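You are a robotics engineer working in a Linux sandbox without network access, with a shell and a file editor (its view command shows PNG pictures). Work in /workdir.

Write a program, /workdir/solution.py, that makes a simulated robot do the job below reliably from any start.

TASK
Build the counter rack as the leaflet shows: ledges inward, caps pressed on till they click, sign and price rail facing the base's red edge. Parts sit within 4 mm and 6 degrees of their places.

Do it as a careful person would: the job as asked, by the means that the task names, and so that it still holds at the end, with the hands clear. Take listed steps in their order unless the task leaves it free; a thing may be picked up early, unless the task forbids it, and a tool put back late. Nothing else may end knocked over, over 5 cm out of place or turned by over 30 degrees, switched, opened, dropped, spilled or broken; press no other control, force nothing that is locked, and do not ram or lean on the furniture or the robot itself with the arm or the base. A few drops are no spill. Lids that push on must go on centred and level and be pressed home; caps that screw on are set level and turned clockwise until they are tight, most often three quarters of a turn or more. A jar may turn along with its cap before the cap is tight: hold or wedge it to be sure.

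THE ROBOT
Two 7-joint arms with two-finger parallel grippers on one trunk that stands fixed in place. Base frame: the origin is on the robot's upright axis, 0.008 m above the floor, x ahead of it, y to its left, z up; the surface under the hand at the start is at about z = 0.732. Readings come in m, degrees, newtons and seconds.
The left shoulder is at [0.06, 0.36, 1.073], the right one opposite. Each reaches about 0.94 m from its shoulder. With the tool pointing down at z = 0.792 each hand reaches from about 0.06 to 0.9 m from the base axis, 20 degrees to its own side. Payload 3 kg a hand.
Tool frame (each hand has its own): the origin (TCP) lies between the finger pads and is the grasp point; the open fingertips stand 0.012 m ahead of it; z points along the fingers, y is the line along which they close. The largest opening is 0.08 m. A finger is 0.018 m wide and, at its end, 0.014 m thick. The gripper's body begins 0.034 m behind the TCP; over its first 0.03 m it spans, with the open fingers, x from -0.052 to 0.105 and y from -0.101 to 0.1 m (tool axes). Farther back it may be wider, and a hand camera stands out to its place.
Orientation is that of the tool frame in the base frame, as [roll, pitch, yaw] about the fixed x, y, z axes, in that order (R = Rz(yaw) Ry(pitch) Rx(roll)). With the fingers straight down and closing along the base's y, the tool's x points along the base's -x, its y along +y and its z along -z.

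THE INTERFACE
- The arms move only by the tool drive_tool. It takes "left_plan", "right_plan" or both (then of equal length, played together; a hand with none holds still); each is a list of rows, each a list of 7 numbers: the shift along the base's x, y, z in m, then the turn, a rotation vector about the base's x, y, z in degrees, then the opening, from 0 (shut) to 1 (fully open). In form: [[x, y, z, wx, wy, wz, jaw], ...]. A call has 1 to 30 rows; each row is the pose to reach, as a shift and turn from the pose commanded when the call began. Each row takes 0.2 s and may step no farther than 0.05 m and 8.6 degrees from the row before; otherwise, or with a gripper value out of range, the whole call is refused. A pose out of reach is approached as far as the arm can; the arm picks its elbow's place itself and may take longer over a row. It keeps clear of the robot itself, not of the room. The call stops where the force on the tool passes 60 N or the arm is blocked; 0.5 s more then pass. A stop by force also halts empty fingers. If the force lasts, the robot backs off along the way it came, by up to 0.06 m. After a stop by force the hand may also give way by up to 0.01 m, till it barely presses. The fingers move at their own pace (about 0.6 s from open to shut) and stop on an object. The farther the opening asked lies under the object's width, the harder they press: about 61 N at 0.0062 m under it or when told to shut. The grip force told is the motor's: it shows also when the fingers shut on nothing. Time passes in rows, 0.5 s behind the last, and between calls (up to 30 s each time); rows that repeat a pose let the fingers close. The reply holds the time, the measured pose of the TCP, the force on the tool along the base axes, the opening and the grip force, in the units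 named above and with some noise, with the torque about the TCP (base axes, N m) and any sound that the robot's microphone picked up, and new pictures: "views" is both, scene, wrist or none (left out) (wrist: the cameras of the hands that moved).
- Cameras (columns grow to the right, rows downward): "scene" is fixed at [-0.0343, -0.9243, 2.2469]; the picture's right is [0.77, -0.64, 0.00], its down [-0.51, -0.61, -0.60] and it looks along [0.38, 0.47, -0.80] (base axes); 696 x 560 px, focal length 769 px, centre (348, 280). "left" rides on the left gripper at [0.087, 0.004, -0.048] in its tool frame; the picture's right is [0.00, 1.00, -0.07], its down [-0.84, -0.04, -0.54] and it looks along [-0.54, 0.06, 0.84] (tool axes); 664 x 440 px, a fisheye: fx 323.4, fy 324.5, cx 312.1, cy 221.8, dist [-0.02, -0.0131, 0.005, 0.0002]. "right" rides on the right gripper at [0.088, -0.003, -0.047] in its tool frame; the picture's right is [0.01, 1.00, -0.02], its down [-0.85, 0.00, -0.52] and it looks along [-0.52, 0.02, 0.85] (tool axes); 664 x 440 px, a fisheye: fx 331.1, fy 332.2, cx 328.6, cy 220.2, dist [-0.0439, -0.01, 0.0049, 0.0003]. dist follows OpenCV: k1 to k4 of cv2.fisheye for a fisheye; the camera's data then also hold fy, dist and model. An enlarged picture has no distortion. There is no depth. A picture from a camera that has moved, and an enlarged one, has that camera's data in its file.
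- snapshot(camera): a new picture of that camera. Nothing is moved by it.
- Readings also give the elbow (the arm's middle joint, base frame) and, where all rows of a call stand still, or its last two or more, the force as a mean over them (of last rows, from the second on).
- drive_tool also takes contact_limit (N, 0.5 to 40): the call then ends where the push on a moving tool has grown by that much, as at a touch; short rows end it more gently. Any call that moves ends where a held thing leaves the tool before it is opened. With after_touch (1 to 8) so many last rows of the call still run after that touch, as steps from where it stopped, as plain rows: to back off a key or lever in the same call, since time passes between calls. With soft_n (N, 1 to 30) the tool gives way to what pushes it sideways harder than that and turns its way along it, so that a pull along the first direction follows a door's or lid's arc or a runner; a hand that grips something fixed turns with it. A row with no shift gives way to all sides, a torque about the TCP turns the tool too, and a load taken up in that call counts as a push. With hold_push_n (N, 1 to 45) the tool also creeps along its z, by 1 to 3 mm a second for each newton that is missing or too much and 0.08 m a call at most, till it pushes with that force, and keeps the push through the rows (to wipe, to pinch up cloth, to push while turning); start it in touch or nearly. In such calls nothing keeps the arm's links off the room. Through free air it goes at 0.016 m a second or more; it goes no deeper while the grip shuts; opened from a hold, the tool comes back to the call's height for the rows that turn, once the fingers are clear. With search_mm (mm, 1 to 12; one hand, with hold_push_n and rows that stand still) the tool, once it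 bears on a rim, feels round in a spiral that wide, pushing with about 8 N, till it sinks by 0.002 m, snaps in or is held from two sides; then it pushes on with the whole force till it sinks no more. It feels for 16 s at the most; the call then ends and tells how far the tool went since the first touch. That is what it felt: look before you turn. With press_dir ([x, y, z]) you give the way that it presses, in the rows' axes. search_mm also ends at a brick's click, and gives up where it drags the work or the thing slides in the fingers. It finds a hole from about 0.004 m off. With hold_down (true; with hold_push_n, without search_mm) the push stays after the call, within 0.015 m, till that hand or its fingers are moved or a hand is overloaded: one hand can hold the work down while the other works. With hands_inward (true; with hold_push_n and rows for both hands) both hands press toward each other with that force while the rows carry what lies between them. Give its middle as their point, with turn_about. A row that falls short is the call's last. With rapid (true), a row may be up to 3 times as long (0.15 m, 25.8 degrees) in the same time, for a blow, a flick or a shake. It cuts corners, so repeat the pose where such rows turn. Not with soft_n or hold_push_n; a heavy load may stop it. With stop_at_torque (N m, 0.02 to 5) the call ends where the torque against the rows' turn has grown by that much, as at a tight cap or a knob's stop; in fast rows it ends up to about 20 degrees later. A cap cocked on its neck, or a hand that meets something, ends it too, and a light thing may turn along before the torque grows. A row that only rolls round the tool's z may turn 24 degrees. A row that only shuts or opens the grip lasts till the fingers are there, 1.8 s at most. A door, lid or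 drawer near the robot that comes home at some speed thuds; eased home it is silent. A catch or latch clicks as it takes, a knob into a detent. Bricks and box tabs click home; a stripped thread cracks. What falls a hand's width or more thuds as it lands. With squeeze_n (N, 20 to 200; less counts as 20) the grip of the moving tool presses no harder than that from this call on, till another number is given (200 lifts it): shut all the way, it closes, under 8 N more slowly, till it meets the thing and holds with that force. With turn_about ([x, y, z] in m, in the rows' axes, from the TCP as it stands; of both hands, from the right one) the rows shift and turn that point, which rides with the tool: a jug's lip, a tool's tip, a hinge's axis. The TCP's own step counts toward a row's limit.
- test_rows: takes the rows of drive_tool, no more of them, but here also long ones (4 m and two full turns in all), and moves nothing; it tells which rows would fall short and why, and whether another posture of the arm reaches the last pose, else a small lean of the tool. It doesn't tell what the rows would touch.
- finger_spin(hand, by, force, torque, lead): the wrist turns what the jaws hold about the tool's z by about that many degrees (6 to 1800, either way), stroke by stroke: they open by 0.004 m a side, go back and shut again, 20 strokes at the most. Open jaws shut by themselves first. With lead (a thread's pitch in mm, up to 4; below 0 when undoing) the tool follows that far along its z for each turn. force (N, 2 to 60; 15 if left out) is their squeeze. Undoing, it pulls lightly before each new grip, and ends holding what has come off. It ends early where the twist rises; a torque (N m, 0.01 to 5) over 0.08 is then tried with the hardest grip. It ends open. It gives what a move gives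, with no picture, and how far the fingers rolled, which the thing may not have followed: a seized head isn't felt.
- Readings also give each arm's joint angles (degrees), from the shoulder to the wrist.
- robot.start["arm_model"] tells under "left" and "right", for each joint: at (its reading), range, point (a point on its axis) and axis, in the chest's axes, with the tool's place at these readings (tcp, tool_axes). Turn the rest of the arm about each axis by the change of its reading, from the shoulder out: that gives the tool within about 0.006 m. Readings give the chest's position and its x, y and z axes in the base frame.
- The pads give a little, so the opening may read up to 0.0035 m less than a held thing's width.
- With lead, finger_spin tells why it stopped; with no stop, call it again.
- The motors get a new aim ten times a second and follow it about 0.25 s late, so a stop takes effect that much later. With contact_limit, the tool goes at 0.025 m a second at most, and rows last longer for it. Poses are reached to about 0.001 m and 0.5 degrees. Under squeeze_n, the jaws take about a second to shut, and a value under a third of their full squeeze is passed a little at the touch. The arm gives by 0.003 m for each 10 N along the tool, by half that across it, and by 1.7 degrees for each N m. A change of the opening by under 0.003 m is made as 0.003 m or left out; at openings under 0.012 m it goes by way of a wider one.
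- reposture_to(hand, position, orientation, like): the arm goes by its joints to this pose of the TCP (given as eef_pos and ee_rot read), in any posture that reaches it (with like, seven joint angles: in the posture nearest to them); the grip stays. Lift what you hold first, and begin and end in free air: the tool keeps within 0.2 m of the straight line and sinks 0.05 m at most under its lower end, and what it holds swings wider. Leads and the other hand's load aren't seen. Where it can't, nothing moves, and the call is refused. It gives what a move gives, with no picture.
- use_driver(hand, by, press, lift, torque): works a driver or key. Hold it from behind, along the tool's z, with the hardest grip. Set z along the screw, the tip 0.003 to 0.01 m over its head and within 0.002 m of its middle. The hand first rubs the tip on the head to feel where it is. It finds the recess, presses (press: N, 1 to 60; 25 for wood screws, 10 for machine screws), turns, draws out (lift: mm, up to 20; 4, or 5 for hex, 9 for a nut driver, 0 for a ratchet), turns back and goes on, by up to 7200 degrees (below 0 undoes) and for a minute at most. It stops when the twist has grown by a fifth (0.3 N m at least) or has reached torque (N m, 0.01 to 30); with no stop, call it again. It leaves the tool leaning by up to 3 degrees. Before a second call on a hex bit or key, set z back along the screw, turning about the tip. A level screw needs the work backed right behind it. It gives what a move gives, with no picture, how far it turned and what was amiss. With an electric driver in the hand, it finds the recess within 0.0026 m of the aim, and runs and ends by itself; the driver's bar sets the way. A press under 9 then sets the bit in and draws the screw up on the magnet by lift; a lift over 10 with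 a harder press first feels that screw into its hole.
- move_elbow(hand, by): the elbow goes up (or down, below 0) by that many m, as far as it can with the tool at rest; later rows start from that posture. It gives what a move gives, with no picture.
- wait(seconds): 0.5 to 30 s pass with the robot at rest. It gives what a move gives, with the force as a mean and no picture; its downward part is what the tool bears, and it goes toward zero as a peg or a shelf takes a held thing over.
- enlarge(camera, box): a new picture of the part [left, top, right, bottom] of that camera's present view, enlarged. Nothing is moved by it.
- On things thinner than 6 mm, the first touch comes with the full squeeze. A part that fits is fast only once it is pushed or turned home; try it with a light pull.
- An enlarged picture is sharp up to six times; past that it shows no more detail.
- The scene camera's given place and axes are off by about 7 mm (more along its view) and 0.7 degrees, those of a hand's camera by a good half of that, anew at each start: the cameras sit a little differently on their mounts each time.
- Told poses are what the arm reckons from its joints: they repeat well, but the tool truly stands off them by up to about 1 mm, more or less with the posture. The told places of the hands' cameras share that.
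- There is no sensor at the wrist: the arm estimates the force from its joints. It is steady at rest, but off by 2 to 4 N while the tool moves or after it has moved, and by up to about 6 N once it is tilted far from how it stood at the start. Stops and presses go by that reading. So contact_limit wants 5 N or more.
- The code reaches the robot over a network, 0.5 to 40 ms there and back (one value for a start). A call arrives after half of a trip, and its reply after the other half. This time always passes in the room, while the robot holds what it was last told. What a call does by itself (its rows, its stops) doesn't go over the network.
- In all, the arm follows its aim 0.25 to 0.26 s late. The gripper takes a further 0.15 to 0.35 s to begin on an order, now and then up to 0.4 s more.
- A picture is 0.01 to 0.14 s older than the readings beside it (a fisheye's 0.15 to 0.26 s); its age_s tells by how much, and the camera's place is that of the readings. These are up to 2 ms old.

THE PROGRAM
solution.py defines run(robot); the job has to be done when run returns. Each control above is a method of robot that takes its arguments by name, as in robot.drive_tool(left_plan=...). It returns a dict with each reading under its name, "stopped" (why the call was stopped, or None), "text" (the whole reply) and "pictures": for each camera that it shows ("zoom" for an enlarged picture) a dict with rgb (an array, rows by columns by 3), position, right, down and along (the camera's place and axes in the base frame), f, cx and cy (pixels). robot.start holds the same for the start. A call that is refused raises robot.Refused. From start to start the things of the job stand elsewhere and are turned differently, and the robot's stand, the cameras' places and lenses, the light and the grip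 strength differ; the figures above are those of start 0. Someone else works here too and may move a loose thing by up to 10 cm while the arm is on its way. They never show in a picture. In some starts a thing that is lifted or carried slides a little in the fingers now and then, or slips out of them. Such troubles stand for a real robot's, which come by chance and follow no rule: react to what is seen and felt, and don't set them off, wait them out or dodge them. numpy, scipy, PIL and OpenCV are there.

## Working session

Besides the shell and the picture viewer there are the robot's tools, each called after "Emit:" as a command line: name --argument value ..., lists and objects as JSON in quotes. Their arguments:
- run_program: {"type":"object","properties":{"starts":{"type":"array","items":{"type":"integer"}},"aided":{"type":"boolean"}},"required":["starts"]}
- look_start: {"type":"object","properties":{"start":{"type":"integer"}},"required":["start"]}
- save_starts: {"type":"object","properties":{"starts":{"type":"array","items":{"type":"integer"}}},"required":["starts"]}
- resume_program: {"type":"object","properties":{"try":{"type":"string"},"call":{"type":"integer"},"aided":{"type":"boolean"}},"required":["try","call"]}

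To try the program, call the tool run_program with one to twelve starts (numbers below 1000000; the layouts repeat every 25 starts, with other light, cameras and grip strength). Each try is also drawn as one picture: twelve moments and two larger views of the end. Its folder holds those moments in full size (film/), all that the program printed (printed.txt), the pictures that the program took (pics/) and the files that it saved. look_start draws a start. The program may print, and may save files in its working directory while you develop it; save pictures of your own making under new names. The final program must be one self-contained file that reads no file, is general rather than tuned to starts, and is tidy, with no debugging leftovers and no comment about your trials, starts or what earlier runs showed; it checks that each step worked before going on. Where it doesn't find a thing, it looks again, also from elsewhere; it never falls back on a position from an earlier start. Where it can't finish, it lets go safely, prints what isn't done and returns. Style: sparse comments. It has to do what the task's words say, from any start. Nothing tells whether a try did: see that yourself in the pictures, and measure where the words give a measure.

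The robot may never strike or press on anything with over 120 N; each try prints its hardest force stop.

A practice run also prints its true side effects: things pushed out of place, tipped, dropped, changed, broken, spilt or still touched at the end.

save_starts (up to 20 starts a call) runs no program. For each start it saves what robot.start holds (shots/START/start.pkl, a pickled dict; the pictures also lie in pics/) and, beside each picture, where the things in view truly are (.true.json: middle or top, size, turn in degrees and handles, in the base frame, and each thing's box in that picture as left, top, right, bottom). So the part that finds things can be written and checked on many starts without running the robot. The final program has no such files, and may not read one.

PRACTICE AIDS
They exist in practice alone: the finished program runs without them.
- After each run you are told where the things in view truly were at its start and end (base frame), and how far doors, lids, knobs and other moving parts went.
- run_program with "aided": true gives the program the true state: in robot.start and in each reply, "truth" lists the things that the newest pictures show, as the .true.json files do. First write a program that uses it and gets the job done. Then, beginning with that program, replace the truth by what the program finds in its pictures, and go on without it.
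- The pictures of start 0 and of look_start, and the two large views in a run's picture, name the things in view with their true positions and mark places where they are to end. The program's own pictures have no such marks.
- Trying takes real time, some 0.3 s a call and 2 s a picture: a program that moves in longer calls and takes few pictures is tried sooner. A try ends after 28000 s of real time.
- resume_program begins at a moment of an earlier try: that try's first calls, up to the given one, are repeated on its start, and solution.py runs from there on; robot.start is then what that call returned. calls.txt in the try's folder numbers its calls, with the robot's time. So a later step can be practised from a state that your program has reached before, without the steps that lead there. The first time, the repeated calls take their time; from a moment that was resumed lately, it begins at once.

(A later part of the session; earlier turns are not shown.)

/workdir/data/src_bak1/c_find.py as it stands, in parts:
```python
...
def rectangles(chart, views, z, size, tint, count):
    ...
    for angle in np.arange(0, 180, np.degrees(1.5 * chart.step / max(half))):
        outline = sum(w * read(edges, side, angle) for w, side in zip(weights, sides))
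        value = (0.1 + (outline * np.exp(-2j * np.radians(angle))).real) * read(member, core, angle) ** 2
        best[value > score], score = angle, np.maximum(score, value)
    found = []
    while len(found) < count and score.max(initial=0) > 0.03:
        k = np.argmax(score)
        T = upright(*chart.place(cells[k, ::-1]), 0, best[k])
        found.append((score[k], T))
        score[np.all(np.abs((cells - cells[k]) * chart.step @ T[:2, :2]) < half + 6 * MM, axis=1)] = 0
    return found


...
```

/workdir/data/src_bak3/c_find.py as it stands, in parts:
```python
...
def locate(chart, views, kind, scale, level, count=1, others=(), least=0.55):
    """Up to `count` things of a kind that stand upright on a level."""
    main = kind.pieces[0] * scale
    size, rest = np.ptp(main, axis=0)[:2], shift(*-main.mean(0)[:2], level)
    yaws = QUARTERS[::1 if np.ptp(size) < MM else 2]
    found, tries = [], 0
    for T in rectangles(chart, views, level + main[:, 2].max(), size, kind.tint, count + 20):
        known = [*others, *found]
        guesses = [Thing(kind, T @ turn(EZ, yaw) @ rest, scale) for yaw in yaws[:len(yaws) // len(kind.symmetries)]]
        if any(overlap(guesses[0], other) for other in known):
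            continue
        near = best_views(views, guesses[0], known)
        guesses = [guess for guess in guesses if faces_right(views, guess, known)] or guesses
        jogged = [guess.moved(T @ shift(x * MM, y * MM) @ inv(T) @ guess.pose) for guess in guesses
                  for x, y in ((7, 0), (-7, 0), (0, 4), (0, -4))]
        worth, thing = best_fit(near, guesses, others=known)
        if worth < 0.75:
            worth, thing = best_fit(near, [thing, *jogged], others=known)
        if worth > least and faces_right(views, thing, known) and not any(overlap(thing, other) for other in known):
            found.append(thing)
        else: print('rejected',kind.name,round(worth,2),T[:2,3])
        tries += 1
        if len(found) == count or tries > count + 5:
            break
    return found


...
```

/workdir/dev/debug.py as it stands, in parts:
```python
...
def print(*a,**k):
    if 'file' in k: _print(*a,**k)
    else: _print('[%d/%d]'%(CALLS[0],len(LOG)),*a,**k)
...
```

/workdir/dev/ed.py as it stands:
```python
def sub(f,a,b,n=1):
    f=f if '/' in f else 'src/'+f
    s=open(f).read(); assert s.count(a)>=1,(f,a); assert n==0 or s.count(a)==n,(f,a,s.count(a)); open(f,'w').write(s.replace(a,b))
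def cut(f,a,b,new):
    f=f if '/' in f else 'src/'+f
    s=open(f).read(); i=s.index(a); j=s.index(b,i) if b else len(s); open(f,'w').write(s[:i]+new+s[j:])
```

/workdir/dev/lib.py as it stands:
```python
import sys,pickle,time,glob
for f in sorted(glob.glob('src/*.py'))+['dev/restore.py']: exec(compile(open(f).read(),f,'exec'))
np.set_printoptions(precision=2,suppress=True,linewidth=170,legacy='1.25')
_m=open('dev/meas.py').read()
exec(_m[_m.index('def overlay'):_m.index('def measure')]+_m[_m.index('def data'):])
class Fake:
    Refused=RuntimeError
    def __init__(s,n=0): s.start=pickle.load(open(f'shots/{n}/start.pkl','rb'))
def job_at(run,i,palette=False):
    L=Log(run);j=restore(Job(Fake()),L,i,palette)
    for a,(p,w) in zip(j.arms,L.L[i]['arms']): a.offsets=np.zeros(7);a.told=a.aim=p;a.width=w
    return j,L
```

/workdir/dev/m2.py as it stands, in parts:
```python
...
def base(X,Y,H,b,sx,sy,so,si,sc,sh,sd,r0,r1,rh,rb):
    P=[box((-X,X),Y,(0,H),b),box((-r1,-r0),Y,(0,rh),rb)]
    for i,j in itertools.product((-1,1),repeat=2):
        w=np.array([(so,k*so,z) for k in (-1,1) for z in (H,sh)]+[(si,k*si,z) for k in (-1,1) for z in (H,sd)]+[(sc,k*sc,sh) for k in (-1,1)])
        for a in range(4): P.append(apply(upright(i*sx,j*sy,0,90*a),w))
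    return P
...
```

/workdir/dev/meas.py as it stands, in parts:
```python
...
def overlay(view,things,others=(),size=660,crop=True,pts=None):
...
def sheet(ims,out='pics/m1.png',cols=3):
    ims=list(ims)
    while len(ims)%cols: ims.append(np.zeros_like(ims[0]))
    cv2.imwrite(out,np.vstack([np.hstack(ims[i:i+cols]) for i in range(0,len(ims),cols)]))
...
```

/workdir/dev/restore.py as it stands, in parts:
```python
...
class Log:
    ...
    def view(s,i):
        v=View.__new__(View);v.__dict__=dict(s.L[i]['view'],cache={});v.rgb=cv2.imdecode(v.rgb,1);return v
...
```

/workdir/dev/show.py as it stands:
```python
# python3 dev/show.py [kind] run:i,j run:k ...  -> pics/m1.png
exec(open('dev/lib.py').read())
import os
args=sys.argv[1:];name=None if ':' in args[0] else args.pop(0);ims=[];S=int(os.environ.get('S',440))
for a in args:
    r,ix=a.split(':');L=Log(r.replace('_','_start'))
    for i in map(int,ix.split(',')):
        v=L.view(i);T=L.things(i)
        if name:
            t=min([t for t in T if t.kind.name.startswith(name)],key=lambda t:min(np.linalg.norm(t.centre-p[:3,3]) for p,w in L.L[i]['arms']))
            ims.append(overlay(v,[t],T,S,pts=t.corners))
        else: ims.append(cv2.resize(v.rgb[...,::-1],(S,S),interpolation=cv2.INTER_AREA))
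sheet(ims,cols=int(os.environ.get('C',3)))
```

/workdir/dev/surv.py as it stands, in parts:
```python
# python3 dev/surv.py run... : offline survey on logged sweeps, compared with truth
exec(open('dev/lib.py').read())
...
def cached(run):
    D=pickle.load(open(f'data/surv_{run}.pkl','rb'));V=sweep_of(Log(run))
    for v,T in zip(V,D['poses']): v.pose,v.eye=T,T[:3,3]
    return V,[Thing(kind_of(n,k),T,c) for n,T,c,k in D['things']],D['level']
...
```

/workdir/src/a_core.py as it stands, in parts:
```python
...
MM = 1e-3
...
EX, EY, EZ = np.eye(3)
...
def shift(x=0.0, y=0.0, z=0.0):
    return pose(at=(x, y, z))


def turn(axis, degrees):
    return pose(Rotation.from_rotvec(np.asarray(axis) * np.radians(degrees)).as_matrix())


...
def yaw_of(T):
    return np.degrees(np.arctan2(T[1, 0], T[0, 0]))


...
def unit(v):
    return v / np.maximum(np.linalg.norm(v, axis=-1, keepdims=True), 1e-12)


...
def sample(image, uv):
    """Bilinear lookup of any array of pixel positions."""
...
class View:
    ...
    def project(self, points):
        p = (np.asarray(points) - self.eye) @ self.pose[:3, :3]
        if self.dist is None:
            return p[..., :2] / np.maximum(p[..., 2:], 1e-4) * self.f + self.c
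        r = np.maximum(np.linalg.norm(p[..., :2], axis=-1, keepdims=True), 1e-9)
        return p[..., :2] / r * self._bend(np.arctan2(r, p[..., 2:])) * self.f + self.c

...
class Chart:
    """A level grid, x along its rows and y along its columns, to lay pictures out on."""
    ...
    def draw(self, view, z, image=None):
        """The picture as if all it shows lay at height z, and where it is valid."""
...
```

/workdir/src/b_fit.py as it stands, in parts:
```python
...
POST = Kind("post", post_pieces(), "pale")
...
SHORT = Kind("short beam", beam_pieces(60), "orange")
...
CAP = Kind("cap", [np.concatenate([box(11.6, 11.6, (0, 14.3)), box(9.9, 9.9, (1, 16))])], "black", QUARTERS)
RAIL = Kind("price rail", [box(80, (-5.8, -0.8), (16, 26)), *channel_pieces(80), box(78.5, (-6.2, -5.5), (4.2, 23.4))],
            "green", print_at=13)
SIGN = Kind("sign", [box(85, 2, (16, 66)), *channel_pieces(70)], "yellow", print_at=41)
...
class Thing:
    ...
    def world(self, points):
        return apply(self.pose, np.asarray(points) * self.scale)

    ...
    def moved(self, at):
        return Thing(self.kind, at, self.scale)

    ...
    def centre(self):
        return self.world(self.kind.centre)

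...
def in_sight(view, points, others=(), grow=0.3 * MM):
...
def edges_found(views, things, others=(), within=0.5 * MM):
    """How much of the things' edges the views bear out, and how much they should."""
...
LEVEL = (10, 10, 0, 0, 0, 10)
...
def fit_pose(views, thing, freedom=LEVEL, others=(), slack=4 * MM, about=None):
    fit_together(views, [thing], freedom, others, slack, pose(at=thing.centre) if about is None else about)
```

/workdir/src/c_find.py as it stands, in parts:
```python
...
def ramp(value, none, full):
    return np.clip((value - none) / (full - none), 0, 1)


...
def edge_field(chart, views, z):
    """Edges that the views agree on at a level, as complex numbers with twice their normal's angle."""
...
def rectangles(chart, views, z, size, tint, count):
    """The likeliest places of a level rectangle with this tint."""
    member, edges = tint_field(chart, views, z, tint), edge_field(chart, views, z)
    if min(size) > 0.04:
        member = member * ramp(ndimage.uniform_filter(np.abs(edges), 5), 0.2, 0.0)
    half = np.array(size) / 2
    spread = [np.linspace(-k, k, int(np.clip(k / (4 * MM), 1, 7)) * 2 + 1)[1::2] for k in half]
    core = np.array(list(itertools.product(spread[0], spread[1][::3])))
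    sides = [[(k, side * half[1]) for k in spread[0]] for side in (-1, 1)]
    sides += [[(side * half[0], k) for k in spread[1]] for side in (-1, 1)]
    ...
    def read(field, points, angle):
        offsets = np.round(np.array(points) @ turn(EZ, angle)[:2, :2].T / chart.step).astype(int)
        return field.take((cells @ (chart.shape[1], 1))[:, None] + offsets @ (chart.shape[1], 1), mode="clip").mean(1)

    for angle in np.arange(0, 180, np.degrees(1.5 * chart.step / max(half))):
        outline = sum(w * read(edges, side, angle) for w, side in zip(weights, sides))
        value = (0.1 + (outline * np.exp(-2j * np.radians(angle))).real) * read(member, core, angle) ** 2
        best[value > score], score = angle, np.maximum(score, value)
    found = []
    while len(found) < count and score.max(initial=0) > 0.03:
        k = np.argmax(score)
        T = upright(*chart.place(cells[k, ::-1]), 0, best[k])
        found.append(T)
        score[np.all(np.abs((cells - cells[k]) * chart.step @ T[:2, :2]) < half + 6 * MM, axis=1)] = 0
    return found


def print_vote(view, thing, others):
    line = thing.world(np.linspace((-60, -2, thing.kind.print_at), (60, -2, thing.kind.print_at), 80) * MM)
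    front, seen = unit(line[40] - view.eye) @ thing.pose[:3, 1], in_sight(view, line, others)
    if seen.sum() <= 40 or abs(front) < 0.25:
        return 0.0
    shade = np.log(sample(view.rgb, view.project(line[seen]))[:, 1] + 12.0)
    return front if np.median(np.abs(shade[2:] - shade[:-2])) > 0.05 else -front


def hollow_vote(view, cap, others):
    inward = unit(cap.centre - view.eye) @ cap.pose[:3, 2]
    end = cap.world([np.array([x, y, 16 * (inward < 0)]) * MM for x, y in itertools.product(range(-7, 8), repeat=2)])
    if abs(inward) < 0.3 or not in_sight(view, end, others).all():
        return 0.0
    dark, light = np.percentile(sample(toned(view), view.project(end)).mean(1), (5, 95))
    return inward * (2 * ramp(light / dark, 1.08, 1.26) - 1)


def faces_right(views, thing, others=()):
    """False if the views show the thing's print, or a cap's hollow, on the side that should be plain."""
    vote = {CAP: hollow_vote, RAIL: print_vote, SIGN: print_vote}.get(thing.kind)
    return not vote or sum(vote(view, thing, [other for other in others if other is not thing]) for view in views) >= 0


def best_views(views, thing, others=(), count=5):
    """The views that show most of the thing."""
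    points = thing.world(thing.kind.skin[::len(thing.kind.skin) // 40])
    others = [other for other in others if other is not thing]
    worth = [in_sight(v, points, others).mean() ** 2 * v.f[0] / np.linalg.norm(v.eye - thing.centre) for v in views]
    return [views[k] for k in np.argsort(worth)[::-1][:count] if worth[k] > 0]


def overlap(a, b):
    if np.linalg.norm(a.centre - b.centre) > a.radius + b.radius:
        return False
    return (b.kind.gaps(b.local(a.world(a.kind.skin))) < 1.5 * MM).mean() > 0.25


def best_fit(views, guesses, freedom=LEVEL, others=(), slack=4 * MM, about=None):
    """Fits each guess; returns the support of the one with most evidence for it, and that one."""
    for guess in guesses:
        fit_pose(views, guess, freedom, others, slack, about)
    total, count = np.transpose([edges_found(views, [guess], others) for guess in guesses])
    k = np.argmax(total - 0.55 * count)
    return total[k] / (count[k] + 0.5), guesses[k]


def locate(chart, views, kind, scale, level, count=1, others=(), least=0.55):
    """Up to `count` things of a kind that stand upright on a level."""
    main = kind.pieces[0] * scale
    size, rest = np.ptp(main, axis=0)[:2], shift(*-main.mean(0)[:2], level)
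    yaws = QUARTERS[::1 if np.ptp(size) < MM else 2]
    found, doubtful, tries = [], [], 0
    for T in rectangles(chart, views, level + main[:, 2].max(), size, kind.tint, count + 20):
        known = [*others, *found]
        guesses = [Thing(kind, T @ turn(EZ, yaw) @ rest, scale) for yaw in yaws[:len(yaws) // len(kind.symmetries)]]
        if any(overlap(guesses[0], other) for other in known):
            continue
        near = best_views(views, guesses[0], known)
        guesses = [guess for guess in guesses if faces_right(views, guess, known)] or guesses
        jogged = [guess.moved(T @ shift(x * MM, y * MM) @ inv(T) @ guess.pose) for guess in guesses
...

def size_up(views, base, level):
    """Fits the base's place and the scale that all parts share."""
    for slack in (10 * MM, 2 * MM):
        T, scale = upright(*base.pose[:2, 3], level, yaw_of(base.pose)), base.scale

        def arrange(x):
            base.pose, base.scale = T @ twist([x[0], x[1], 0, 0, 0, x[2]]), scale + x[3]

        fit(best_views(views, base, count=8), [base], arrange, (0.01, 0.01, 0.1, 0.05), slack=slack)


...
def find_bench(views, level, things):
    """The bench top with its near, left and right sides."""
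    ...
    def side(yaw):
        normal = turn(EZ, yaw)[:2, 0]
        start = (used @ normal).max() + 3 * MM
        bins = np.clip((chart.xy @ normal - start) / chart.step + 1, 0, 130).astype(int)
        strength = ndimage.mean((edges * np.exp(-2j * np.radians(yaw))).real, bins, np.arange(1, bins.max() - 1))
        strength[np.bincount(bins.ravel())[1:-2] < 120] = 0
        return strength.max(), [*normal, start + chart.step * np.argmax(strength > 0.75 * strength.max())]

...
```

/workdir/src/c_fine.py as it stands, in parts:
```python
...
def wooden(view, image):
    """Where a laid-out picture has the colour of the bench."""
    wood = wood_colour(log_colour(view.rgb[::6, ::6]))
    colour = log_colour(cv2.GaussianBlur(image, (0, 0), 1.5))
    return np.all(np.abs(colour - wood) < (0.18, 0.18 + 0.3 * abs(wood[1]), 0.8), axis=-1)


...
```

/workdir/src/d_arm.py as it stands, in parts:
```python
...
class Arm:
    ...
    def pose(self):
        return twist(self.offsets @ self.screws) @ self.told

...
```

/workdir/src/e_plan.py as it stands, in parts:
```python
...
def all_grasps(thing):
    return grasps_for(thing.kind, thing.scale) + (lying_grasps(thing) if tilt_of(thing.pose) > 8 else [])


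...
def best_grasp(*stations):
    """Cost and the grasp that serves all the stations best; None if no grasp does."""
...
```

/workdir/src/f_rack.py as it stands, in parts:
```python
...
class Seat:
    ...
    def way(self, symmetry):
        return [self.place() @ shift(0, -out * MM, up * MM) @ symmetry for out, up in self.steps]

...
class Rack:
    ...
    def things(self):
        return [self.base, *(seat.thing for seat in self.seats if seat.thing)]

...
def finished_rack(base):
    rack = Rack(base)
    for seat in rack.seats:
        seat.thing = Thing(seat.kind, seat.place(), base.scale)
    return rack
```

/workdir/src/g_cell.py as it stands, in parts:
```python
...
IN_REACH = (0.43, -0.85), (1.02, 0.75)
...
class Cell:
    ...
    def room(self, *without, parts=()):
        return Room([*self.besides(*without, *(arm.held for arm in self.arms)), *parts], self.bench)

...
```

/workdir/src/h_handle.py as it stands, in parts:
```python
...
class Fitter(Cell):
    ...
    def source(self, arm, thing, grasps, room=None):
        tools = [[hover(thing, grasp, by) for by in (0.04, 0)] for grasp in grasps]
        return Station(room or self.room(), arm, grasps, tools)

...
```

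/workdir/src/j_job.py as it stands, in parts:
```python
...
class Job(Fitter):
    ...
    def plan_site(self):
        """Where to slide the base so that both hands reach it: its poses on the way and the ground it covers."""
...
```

View /workdir/pics/m1.png

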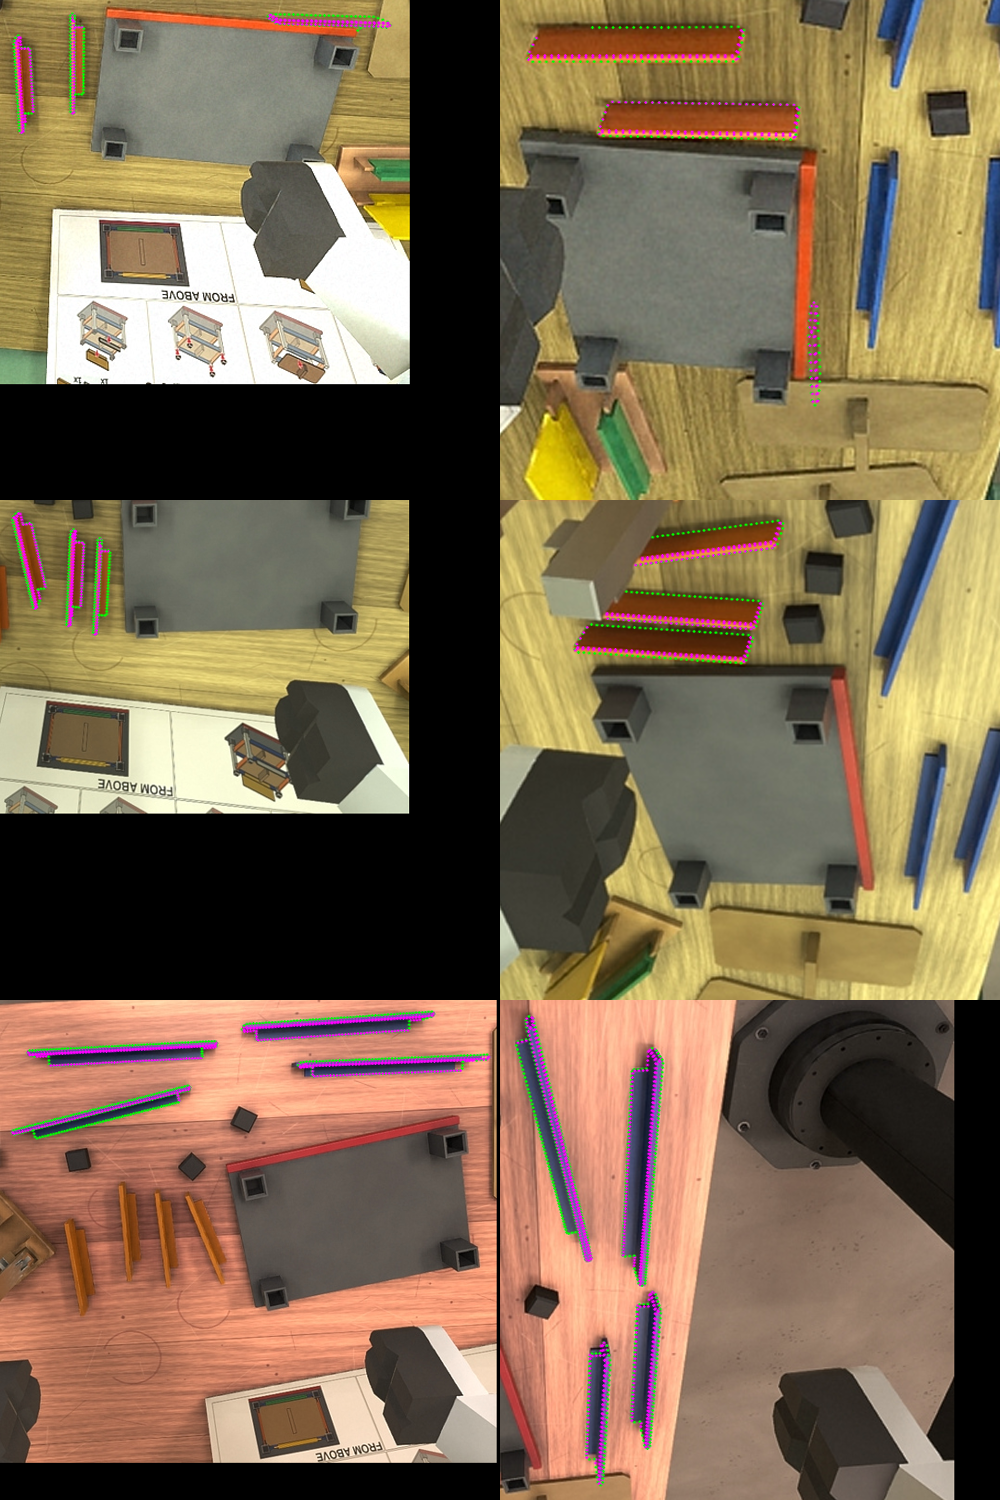

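```bash
cd /workdir && export OMP_NUM_THREADS=1 && cat > /tmp/e.py <<'E'
exec(open('dev/ed.py').read())
f='src/c_find.py'
sub(f,'"""The likeliest places of a level rectangle with this tint."""','"""The likeliest places of a level rectangle with this tint, each with its score."""')
sub(f,'        found.append(T)\n','        found.append((score[k], T))\n')
cut(f,'    found, doubtful, tries','def size_up','''    found, tries = [], 0
    for score, T in rectangles(chart, views, level + main[:, 2].max(), size, kind.tint, count + 20):
        if tries > count + 5 or len(found) == count and found[-1][0] > score * (0.95 - 0.8 * least):
            break
        known = [*others, *(thing for _, thing in found)]
        guesses = [Thing(kind, T @ turn(EZ, yaw) @ rest, scale) for yaw in yaws[:len(yaws) // len(kind.symmetries)]]
        if any(overlap(guesses[0], other) for other in known):
            continue
        near, tries = best_views(views, guesses[0], known), tries + 1
        jogged = [guess.moved(T @ shift(x * MM, y * MM) @ inv(T) @ guess.pose) for guess in guesses
                  for x, y in ((0, 0), (7, 0), (-7, 0), (0, 4), (0, -4))]
        for guess in jogged:
            fit_pose(near, guess, others=known)
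        worth, thing = likeliest(near, [guess for guess in jogged if faces_right(views, guess, known)], known)
        print('   located',kind.name,round(score,2),T[:2,3],round(worth,2))
        if worth > least and not any(overlap(thing, other) for other in known):
            found = sorted([*found, (score * (worth - 0.8 * least), thing)], key=first, reverse=True)[:count]
    return [thing for _, thing in found]


''')
cut(f,'def best_fit','def locate','''def likeliest(views, guesses, others):
    """The support of the guess with most evidence for it, and that guess."""
    if not guesses:
        return 0.0, None
    total, count = np.transpose([edges_found(views, [guess], others) for guess in guesses])
    k = np.argmax(total - 0.55 * count)
    return total[k] / (count[k] + 0.5), guesses[k]


def best_fit(views, guesses, freedom=LEVEL, others=(), slack=4 * MM, about=None):
    for guess in guesses:
        fit_pose(views, guess, freedom, others, slack, about)
    return likeliest(views, guesses, others)


''')
E
python3 /tmp/e.py; cat > /tmp/a.py <<'E'
exec(open('dev/surv.py').read())
V,T,level=cached('026_129');t=next(t for t in T if t.kind is RAIL);before=T[:T.index(t)]
print(t.pose[:2,3],yaw_of(t.pose),[round(print_vote(v,t,before),2) for v in V])
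f=locate(Chart(*IN_REACH,2*MM),V,RAIL,t.scale,level+18*MM*t.scale,1,before)
print([(u.pose[:2,3],yaw_of(u.pose)) for u in f])
sheet([overlay(v,[t],before,440,pts=t.corners) for v in V if print_vote(v,t,before)])
E
python3 /tmp/a.py
```

```text
[0.81 0.34] -91.02730075292764 [0.54, -0.43, 0.47, -0.42, 0.44, 0.0, 0.0, -0.39, -0.35, 0.57, 0.0, 0.0, 0.0, 0.0, 0.0, 0.44, 0.0, 0.0, 0.0, 0.0]
   located price rail 0.79 [0.81 0.34] 0.72
[(array([0.81, 0.33]), -91.0494916009515)]
```

View /workdir/pics/m1.png

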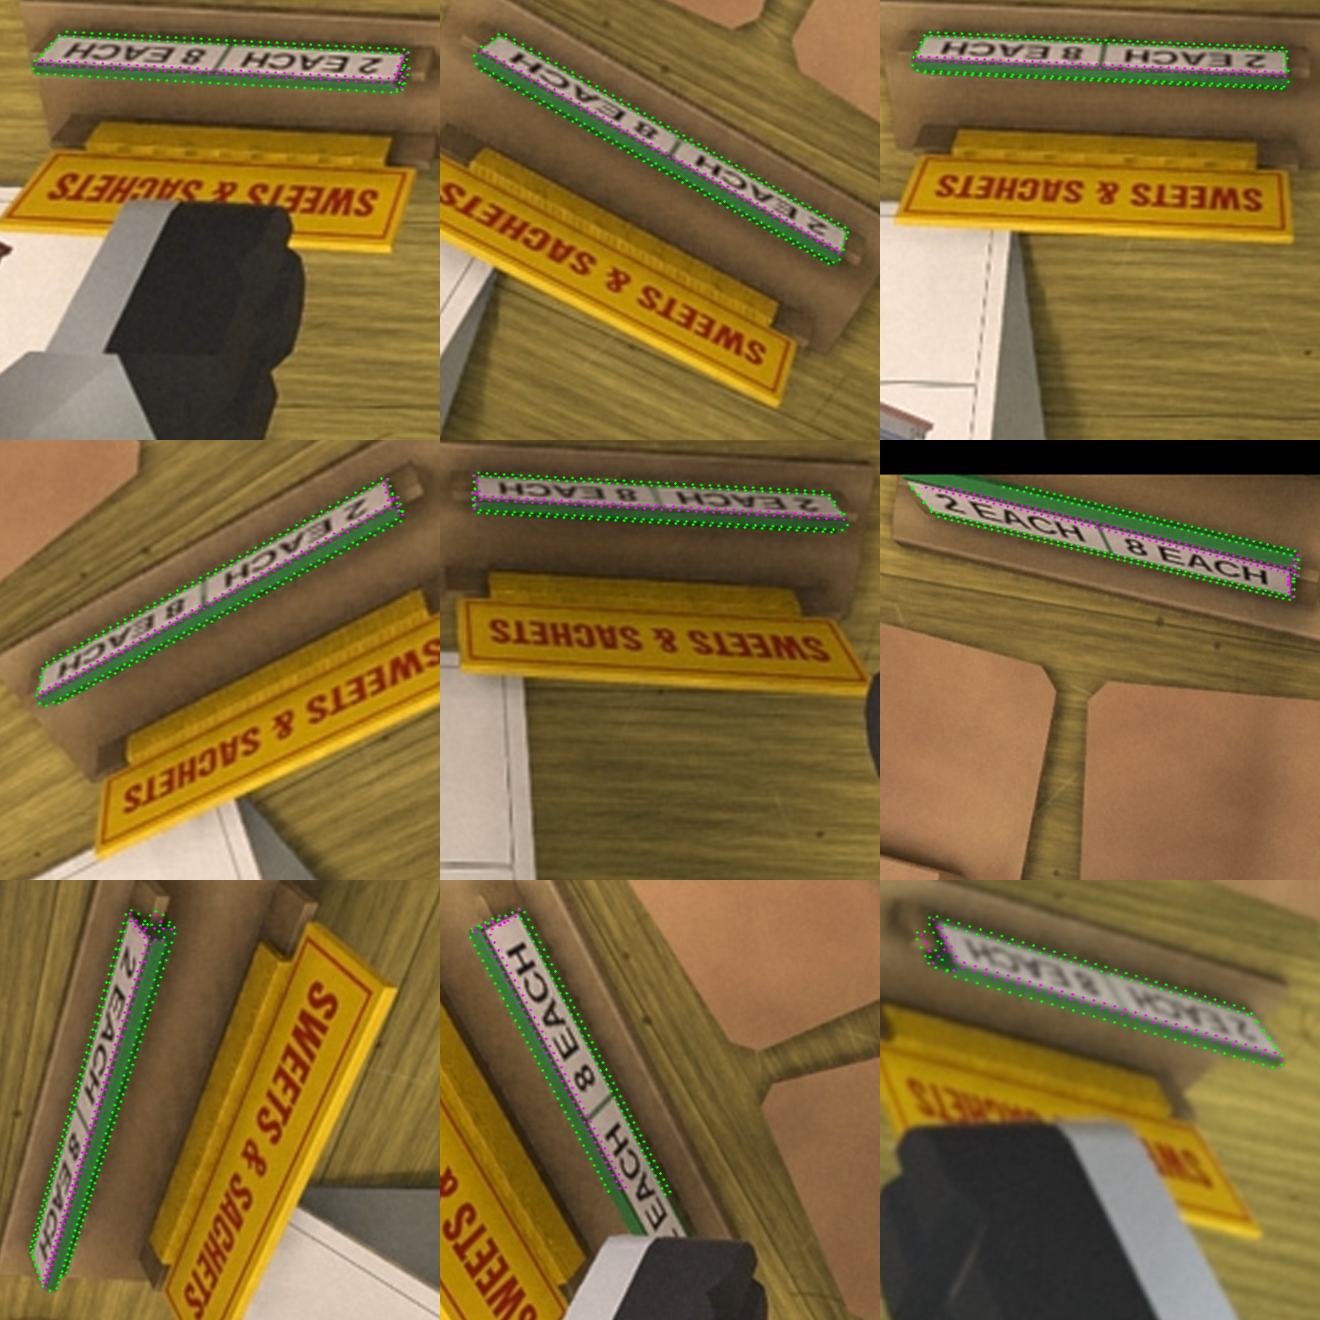

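```bash
cd /workdir && export OMP_NUM_THREADS=1 && cat > /tmp/a.py <<'E'
exec(open('dev/surv.py').read())
def stat(view,thing,others):
    plate=thing.kind.pieces[0][:,1];front=unit(thing.middle-view.eye)@thing.pose[:3,1]
    y=plate.min() if front>0 else plate.max()
    line=thing.world([(x*MM,y,thing.kind.print_at*MM) for x in np.linspace(-60,60,80)])
    seen=in_sight(view,line,others)
    if seen.sum()<=40 or abs(front)<.25: return None
    s=np.log(sample(view.rgb,view.project(line[seen]))[:,1]+12.)
    return front,np.percentile(np.abs(s[2:]-s[:-2]),(50,70,80))
R=defaultdict(list)
for run in open('data/surveys.txt').read().split():
    V,T,level=cached(run)
    for t in T:
        if t.kind in (RAIL,SIGN):
            o=[u for u in T if u is not t]
            for v in V:
                r=stat(v,t,o)
                if r: R[t.kind.name,r[0]>0].append((run,r[1]))
for k,x in R.items():
    A=np.array([b for a,b in x]);print(k,len(x));print(np.percentile(A,(0,2,10,50,90,98,100),axis=0).T*100)
    print([a for a,b in x if (b[1]>.08)!=k[1]])
E
python3 /tmp/a.py
```

```text
('price rail', True) 100
[[  6.22   7.34  13.82  21.04  34.96  46.2   49.74]
 [  8.06  10.49  19.98  35.52  58.68  81.72  94.45]
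 [ 11.14  11.74  24.33  48.99  86.01  99.38 113.75]]
[]
('sign', True) 74
[[ 4.82  5.52 12.6  32.13 48.96 55.44 56.94]
 [ 6.37  7.86 16.94 46.03 69.68 81.63 87.81]
 [ 7.85  9.92 22.68 52.42 84.75 94.95 99.98]]
['018_27', '026_134']
('sign', False) 82
[[0.42 0.43 0.58 0.84 1.69 2.03 3.2 ]
 [0.44 0.52 0.67 1.38 2.47 3.1  4.65]
 [0.58 0.64 0.86 1.76 3.22 3.62 4.96]]
[]
```

```bash
cd /workdir && export OMP_NUM_THREADS=1 && cat > /tmp/e.py <<'E'
exec(open('dev/ed.py').read())
f='src/c_find.py'
sub('b_fit.py','print_at=13','print_at=14')
cut(f,'def print_vote','def hollow_vote','''def print_vote(view, thing, others):
    front, faces = unit(thing.middle - view.eye) @ thing.pose[:3, 1], thing.kind.pieces[0][:, 1]
    y = faces.min() if front > 0 else faces.max()
    line = thing.world([(x, y, thing.kind.print_at * MM) for x in np.linspace(-0.06, 0.06, 80)])
    seen = in_sight(view, line, others)
    if seen.sum() <= 40 or abs(front) < 0.25:
        return 0.0
    shade = np.log(sample(view.rgb, view.project(line[seen]))[:, 1] + 12.0)
    return front * (2 * ramp(np.percentile(np.abs(shade[2:] - shade[:-2]), 70), 0.03, 0.1) - 1)


''')
E
python3 /tmp/e.py; python3 /tmp/a.py | grep -A4 rail; cat data/surveys.txt | xargs -n 12 -P 2 python3 dev/surv.py
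```

```text
('price rail', True) 100
[[  6.25   8.65  13.2   20.42  34.44  49.21  56.64]
 [  8.35  11.71  18.88  36.36  55.84  76.38  86.77]
 [  9.85  13.21  22.47  49.67  81.25  92.6  101.06]]
[]
--
('price rail', False) 93
[[0.89 1.02 1.37 2.11 2.95 4.04 6.25]
 [1.79 1.98 2.17 3.14 4.6  5.73 8.7 ]
 [1.99 2.21 2.78 3.89 5.63 7.01 9.6 ]]
['018_33']
017_0 31s  scale 1.002 lost [] miss [] bench [-0.52  0.67  0.82] ba.57 po.78 po.35 si.78
018_36 32s  scale 1.011 lost [] miss [] bench [-0.52  0.67  0.69] ba.57 bo.7 bo.66 bo.43 bo.42 po.73 bo.71 bo.75 bo.45 ca.73 ca.4 si.78
017_10 31s  scale 0.965 lost [] miss [] bench [-0.53  0.69  0.66] ba.61 bo.76 bo.71 po.77 bo.75 bo.78
026_110 30s  scale 0.966 lost [] miss [] bench [-0.53  0.69  0.66] ba.62 po.79
017_2 30s  scale 0.961 lost [] miss [] bench [-0.52  0.68  0.67] ba.61 bo.78 bo.78
026_111 34s  scale 1.012 lost [] miss [] bench [-0.52  0.67  0.69] ba.63 bo.75 po.74 po.67 po.56 po.46 po.68 po.5 po.0 po.46 ca.63
017_3 31s  scale 0.982 lost [] miss [] bench [-0.53  0.66  0.69] bo.75 bo.78 po.78 po.75
026_129 31s  scale 1.012 lost [] miss [] bench [-0.53  0.67  0.69] ba.55 bo.72 bo.73 po.79 po.76 po.75 po.77 sh.77 sh.7
026_132 30s  scale 0.965 lost [] miss [] bench [-0.53  0.69  0.66] ba.56 po.78 po.75
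017_5 38s  scale 1.017 lost [] miss [] bench [-0.53  0.67  0.68] ba.57 bo.76 bo.78 po.78
026_133 30s  scale 0.941 lost [] miss [] bench [-0.53  0.67  0.68] ba.56 po.71 po.73 po.33 po.61
017_6 32s  scale 0.984 lost [] miss [] bench [-0.52  0.66  0.69] ba.77 bo.76 bo.74 bo.78 bo.79
026_134 31s  scale 1.020 lost [] miss [] bench [-0.53  0.69  0.66] ba.48 bo.68 bo.68 bo.42 bo.72 bo.73
017_9 30s  scale 1.020 lost [] miss [] bench [-0.53  0.69  0.66] ba.55 po.77
026_152 32s  scale 0.961 lost [] miss [] bench [-0.52  0.68  0.67] ba.6 bo.78 bo.74 po.79 po.77
018_26 32s  scale 0.979 lost [] miss [] bench [-0.52  0.67  0.69] bo.79
026_156 32s  scale 0.984 lost [] miss [] bench [-0.52  0.66  0.69] bo.76 bo.72 bo.74 pr.79
018_27 32s  scale 0.960 lost [] miss [] bench [-0.52  0.68  0.67] ba.58 bo.73 bo.74 bo.74 bo.76
026_157 32s  scale 0.965 lost [] miss [] bench [-0.53  0.69  0.66] ba.64 bo.75 po.78 bo.78
018_29 38s  scale 1.012 lost [] miss [] bench [-0.53  0.67  0.69] ba.56 bo.72 bo.78
026_176 31s  scale 0.978 lost [] miss [] bench [-0.52  0.67  0.69] bo.79 bo.75 po.79 bo.79 bo.79
018_32 32s  scale 0.965 lost [] miss [] bench [-0.53  0.69  0.66] ba.6 po.77
018_33 33s  scale 0.941 lost [] miss [] bench [-0.53  0.78  0.68] ba.57 po.77 si.78
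```

```bash
cd /workdir && export OMP_NUM_THREADS=1 && sed -i 's/70), 0.03, 0.1) - 1)/70), 0.04, 0.11) - 1)/' src/c_find.py && cat > /tmp/a.py <<'E'
exec(open('dev/surv.py').read())
for run in ('018_33','026_133','026_111','018_36'):
    V,T,level=cached(run);print(run,sorted(tuple(t.centre[:2].round(3)) for t in T if t.kind is CAP))
    if run in('018_33','026_111'):
      for K,h in ((POST,12),(CAP,0)):
        t=next(t for t in T if t.kind is K);locate(Chart(*IN_REACH,2*MM),V,K,t.scale,level+h*MM*t.scale,4,T[:T.index(t)])
ims=[]
for run in ('017_0','018_33','026_176'):
    V,T,level=cached(run);chart=Chart((0.36,-.9),(.85,.9),3*MM);E=edge_field(chart,V,level)
    laid=[chart.draw(v,level) for v in V];n=sum(ok*1. for _,ok in laid)
    W=sum(wooden(v,im)*ok*1. for v,(im,ok) in zip(V,laid))/np.maximum(n,1)
    ims+=[cv2.cvtColor(np.uint8(np.clip(a*255,0,255)),cv2.COLOR_GRAY2BGR) for a in (np.abs(E),W,n/6)]
sheet(ims)
E
python3 /tmp/a.py
```

```text
018_33 [(0.605, -0.195), (0.671, -0.278), (0.673, -0.345), (0.712, -0.361)]
   located post 0.86 [ 0.8 -0.5] 0.77
   located post 0.81 [ 0.74 -0.48] 0.87
   located post 0.79 [ 0.82 -0.45] 0.8
   located post 0.77 [ 0.76 -0.43] 0.86
   located cap 0.66 [ 0.67 -0.28] 0.98
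   located cap 0.66 [ 0.71 -0.36] 0.98
   located cap 0.66 [ 0.67 -0.34] 0.98
   located cap 0.42 [ 0.61 -0.2 ] 0.98
026_133 [(0.604, -0.195), (0.671, -0.278), (0.673, -0.345), (0.712, -0.362)]
026_111 [(0.552, -0.17), (0.662, -0.236), (0.691, -0.373), (0.72, -0.423)]
   located post 0.7 [ 0.85 -0.43] 0.74
   located post 0.68 [ 0.79 -0.45] 0.87
   located post 0.66 [ 0.87 -0.49] 0.73
   located post 0.55 [0.9  0.02] 0.46
   located post 0.42 [ 0.8 -0.5] 0.85
   located post 0.41 [ 0.85 -0.04] 0.5
   located post 0.37 [ 0.98 -0.12] 0.56
   located cap 0.77 [ 0.69 -0.37] 0.98
   located cap 0.76 [ 0.72 -0.42] 0.96
   located cap 0.71 [ 0.66 -0.24] 0.98
   located cap 0.4 [0.52 0.68] 0.63
   located cap 0.39 [ 0.55 -0.17] 0.97
018_36 [(0.552, -0.17), (0.662, -0.236), (0.691, -0.373), (0.721, -0.423)]
```

View /workdir/pics/m1.png

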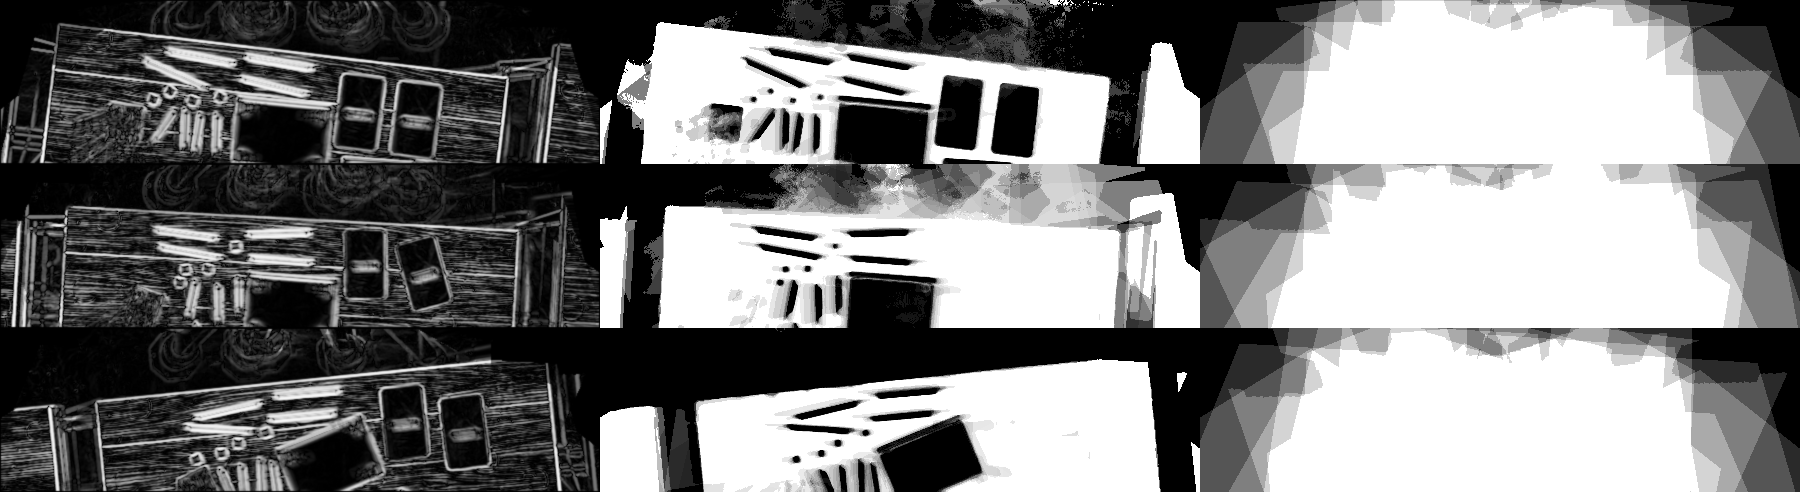

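```bash
cd /workdir && export OMP_NUM_THREADS=1 && sed -i 's/np.argmax(strength > 0.75 \* strength.max())/np.argmax(strength > 0.5 * strength.max())/' src/c_find.py && cat > /tmp/a.py <<'E'
exec(open('dev/surv.py').read())
for run in sorted(open('data/surveys.txt').read().split(),key=lambda r:int(r[4:])%25):
    V,T,level=cached(run);print(int(run[4:])%25,(find_bench(V,level,[t for t in T[1:] if t.kind.tint]).sides[:,2]*1e3).round().astype(int),end='; ')
E
python3 /tmp/a.py
S=440 python3 dev/show.py 018_26:155,154 018_32:-1,-2 018_36:-1,-2
```

```text
0 [-519  664  685]; 1 [-519  665  686]; 1 [-519  662  686]; 2 [-524  675  674]; 2 [-521  677  674]; 2 [-524  678  671]; 3 [-528  660  690]; 4 [-528  662  687]; 4 [-528  662  687]; 5 [-533  671  678]; 6 [-526  658  690]; 6 [-526  658  690]; 7 [-529  688  659]; 7 [-532  687  660]; 7 [-529  687  662]; 8 [-528  670  679]; 8 [-527  670  679]; 9 [-535  687  664]; 9 [-532  687  664]; 10 [-529  694  654]; 10 [-529  695  655]; 11 [-524  668  682]; 11 [-524  665  682]; 
```

View /workdir/pics/m1.png

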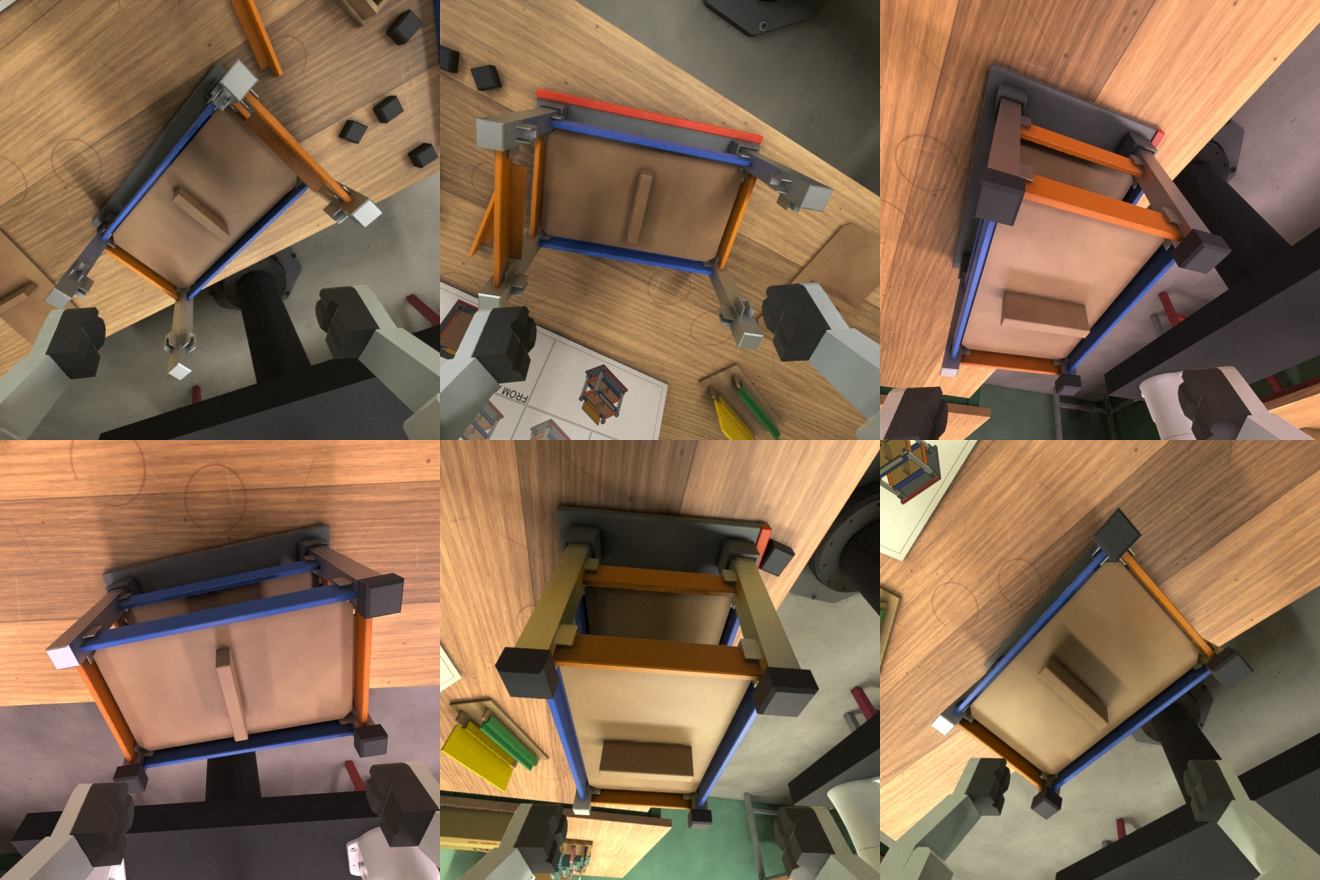

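```bash
cd /workdir && export OMP_NUM_THREADS=1 && grep -E "take|set down|base|Setback|costs" runs/018_start26/printed.txt | cut -c1-150 | head -48; cat > /tmp/a.py <<'E'
exec(open('dev/lib.py').read())
for i in (40,155):
    j,L=job_at('018_26',i)
    if not j.planned: way,g=j.plan_site();j.planned=finished_rack(j.rack.base.moved(way[-1])).things[:-2]
    print(j.planned[0].pose[:2,3],yaw_of(j.planned[0].pose))
    for t in j.loose:
        if t.kind is SHORT:
            a=j.arms[1];G=all_grasps(t)
            print(i,t.centre,yaw_of(t.pose),[best_grasp(j.source(a,t,G,j.room(*j.rack.things,parts=p)))[0] for p in ([],j.planned,j.rack.things)])
E
python3 /tmp/a.py
```

```text
[79/22] base [0.76 0.09] [array([0.66, 0.02]), array([0.66, 0.02])] 1.6
[79/22] take long beam right [0.62 0.   0.76] 0 [23.49  0.   20.7 ] [ 0.  0. -1.]
[89/23] set down long beam [ 0.69 -0.37] 0
[100/25] base [0.76 0.09] [array([0.66, 0.02]), array([0.66, 0.02])] 1.6
[100/25] take long beam right [0.55 0.02 0.76] 0 [23.49  0.   20.7 ] [ 0.  0. -1.]
[109/26] set down long beam [ 0.69 -0.41] 0
[121/28] base [0.76 0.09] [array([0.66, 0.02]), array([0.66, 0.02])] 1.6
[121/28] take short beam right [ 0.81 -0.12  0.76] 0 [-0.61  0.   20.67] [ 0.09  0.   -1.  ]
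[129/29] set down short beam [ 0.72 -0.45] 0
[142/31] base [0.76 0.09] [array([ 0.67, -0.03]), array([ 0.67, -0.03])] 0.0
[142/31] take long beam right [ 0.66 -0.24  0.76] 0 [23.49  0.   20.7 ] [ 0.  0. -1.]
[153/32] set down long beam [ 0.69 -0.49] 0
[164/34] base [0.76 0.09] [array([ 0.67, -0.03]), array([ 0.67, -0.03])] 0.0
[164/34] take short beam right [ 0.81 -0.08  0.76] 0 [-1.22  0.   20.59] [ 0.17  0.   -0.98]
[174/35] set down short beam [ 0.65 -0.53] 0
[188/37] base [0.76 0.09] [array([ 0.67, -0.03]), array([ 0.67, -0.03])] 0.0
[188/37] take cap right [ 0.73 -0.24  0.75] 0 [ 0.    0.   15.32] [ 0.  0. -1.]
[198/38] set down cap [ 0.66 -0.25] 0
[208/40] base [0.76 0.09] [array([ 0.67, -0.03]), array([ 0.67, -0.03])] 0.0
[208/40] take cap right [ 0.7  -0.19  0.75] 0 [ 0.    0.   15.32] [ 0.  0. -1.]
[221/41] set down cap [ 0.67 -0.3 ] 0
[232/43] base [0.76 0.09] [array([ 0.67, -0.03]), array([ 0.67, -0.03])] 0.0
[232/43] take cap right [ 0.75 -0.31  0.75] 0 [-1.81  0.   17.53] [ 0.26  0.   -0.97]
[240/44] set down cap [ 0.75 -0.33] 0
[249/46] base [0.76 0.09] [array([ 0.67, -0.03]), array([ 0.67, -0.03])] 0.0
[249/46] take cap right [ 0.67 -0.11  0.75] 0 [ 0.    0.   15.32] [ 0.  0. -1.]
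[257/47] set down cap [ 0.59 -0.33] 0
[267/49] base [0.76 0.09] [array([ 0.67, -0.03]), array([ 0.67, -0.03])] 0.0
[275/50]    confirm base 0.93 [-0.22  0.17] 0.02
[284/51]    confirm base 0.82 [-0.29  0.4 ] 0.03
[303/53]    costs [[0.3, 0.3, 0.5, 0.3], [0.3, 0.3, 0.4, 0.3], [0.7, 0.7, 2.3, 2.3], [0.6, 0.6, 0.6, 0.6]]
[303/53] take post right [ 0.8  -0.29  0.84] 0 [  0.     0.   163.57] [ 0.  0. -1.]
[336/60]    costs [[0.3, 0.3, 0.5], [0.7, 0.7, 2.3], [0.6, 0.6, 0.6]]
[336/60] take post right [ 0.82 -0.35  0.84] 0 [  0.     0.   163.57] [ 0.  0. -1.]
[362/67]    costs [[0.7, 2.3], [0.6, 0.6]]
[362/67] take post right [ 0.85 -0.26  0.84] 0 [  0.     1.22 166.4 ] [-0.   -0.17 -0.98]
[392/74]    costs [[0.7]]
[392/74] take post right [ 0.88 -0.32  0.84] 0 [ -1.81   0.   166.27] [ 0.26  0.   -0.97]
[423/81]    costs [[99.0, 99.0], [99.0, 99.0], [4.6, 3.7], [4.6, 3.7]]
[423/81] take short beam right [ 0.65 -0.53  0.76] 0 [42.06  0.   27.87] [ 0.42 -0.   -0.91]
[462/90]    costs [[99.0], [99.0], [4.6]]
[462/90] take short beam right [ 0.72 -0.45  0.76] 0 [42.06  0.   27.87] [ 0.42 -0.   -0.91]
[503/99]    costs [[1.5, 1.4], [1.5, 1.4], [1.5, 1.4], [2.3, 1.4]]
[503/99] take long beam right [ 0.69 -0.37  0.76] 0 [19.99  0.   24.65] [ 0.5  -0.   -0.87]
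[511/100] Setback: the fingers missed a long beam
[579/118]    costs [[2.9, 2.8], [1.5, 1.4], [2.4, 2.3], [2.3, 1.4]]
[579/118] take long beam right [ 0.6  -0.22  0.76] 0 [-19.99   0.    24.65] [-0.5   0.   -0.87]
[621/127]    costs [[3.0], [1.6], [2.5]]
[ 0.67 -0.03] 22.319326707707617
40 [ 0.83 -0.22  0.76] 23.172247903564234 [inf, inf, inf]
40 [ 0.82 -0.18  0.76] 5.246550035747064 [inf, inf, inf]
40 [ 0.72 -0.45  0.76] -179.79994775920005 [0.0, 0.0, 0.0]
40 [ 0.65 -0.53  0.76] 179.9433870382174 [0.0, 0.0, 0.0]
[ 0.67 -0.03] 23.756854764761172
155 [ 0.82 -0.18  0.76] 5.207021659807591 [0.155213117811135, inf, inf]
```

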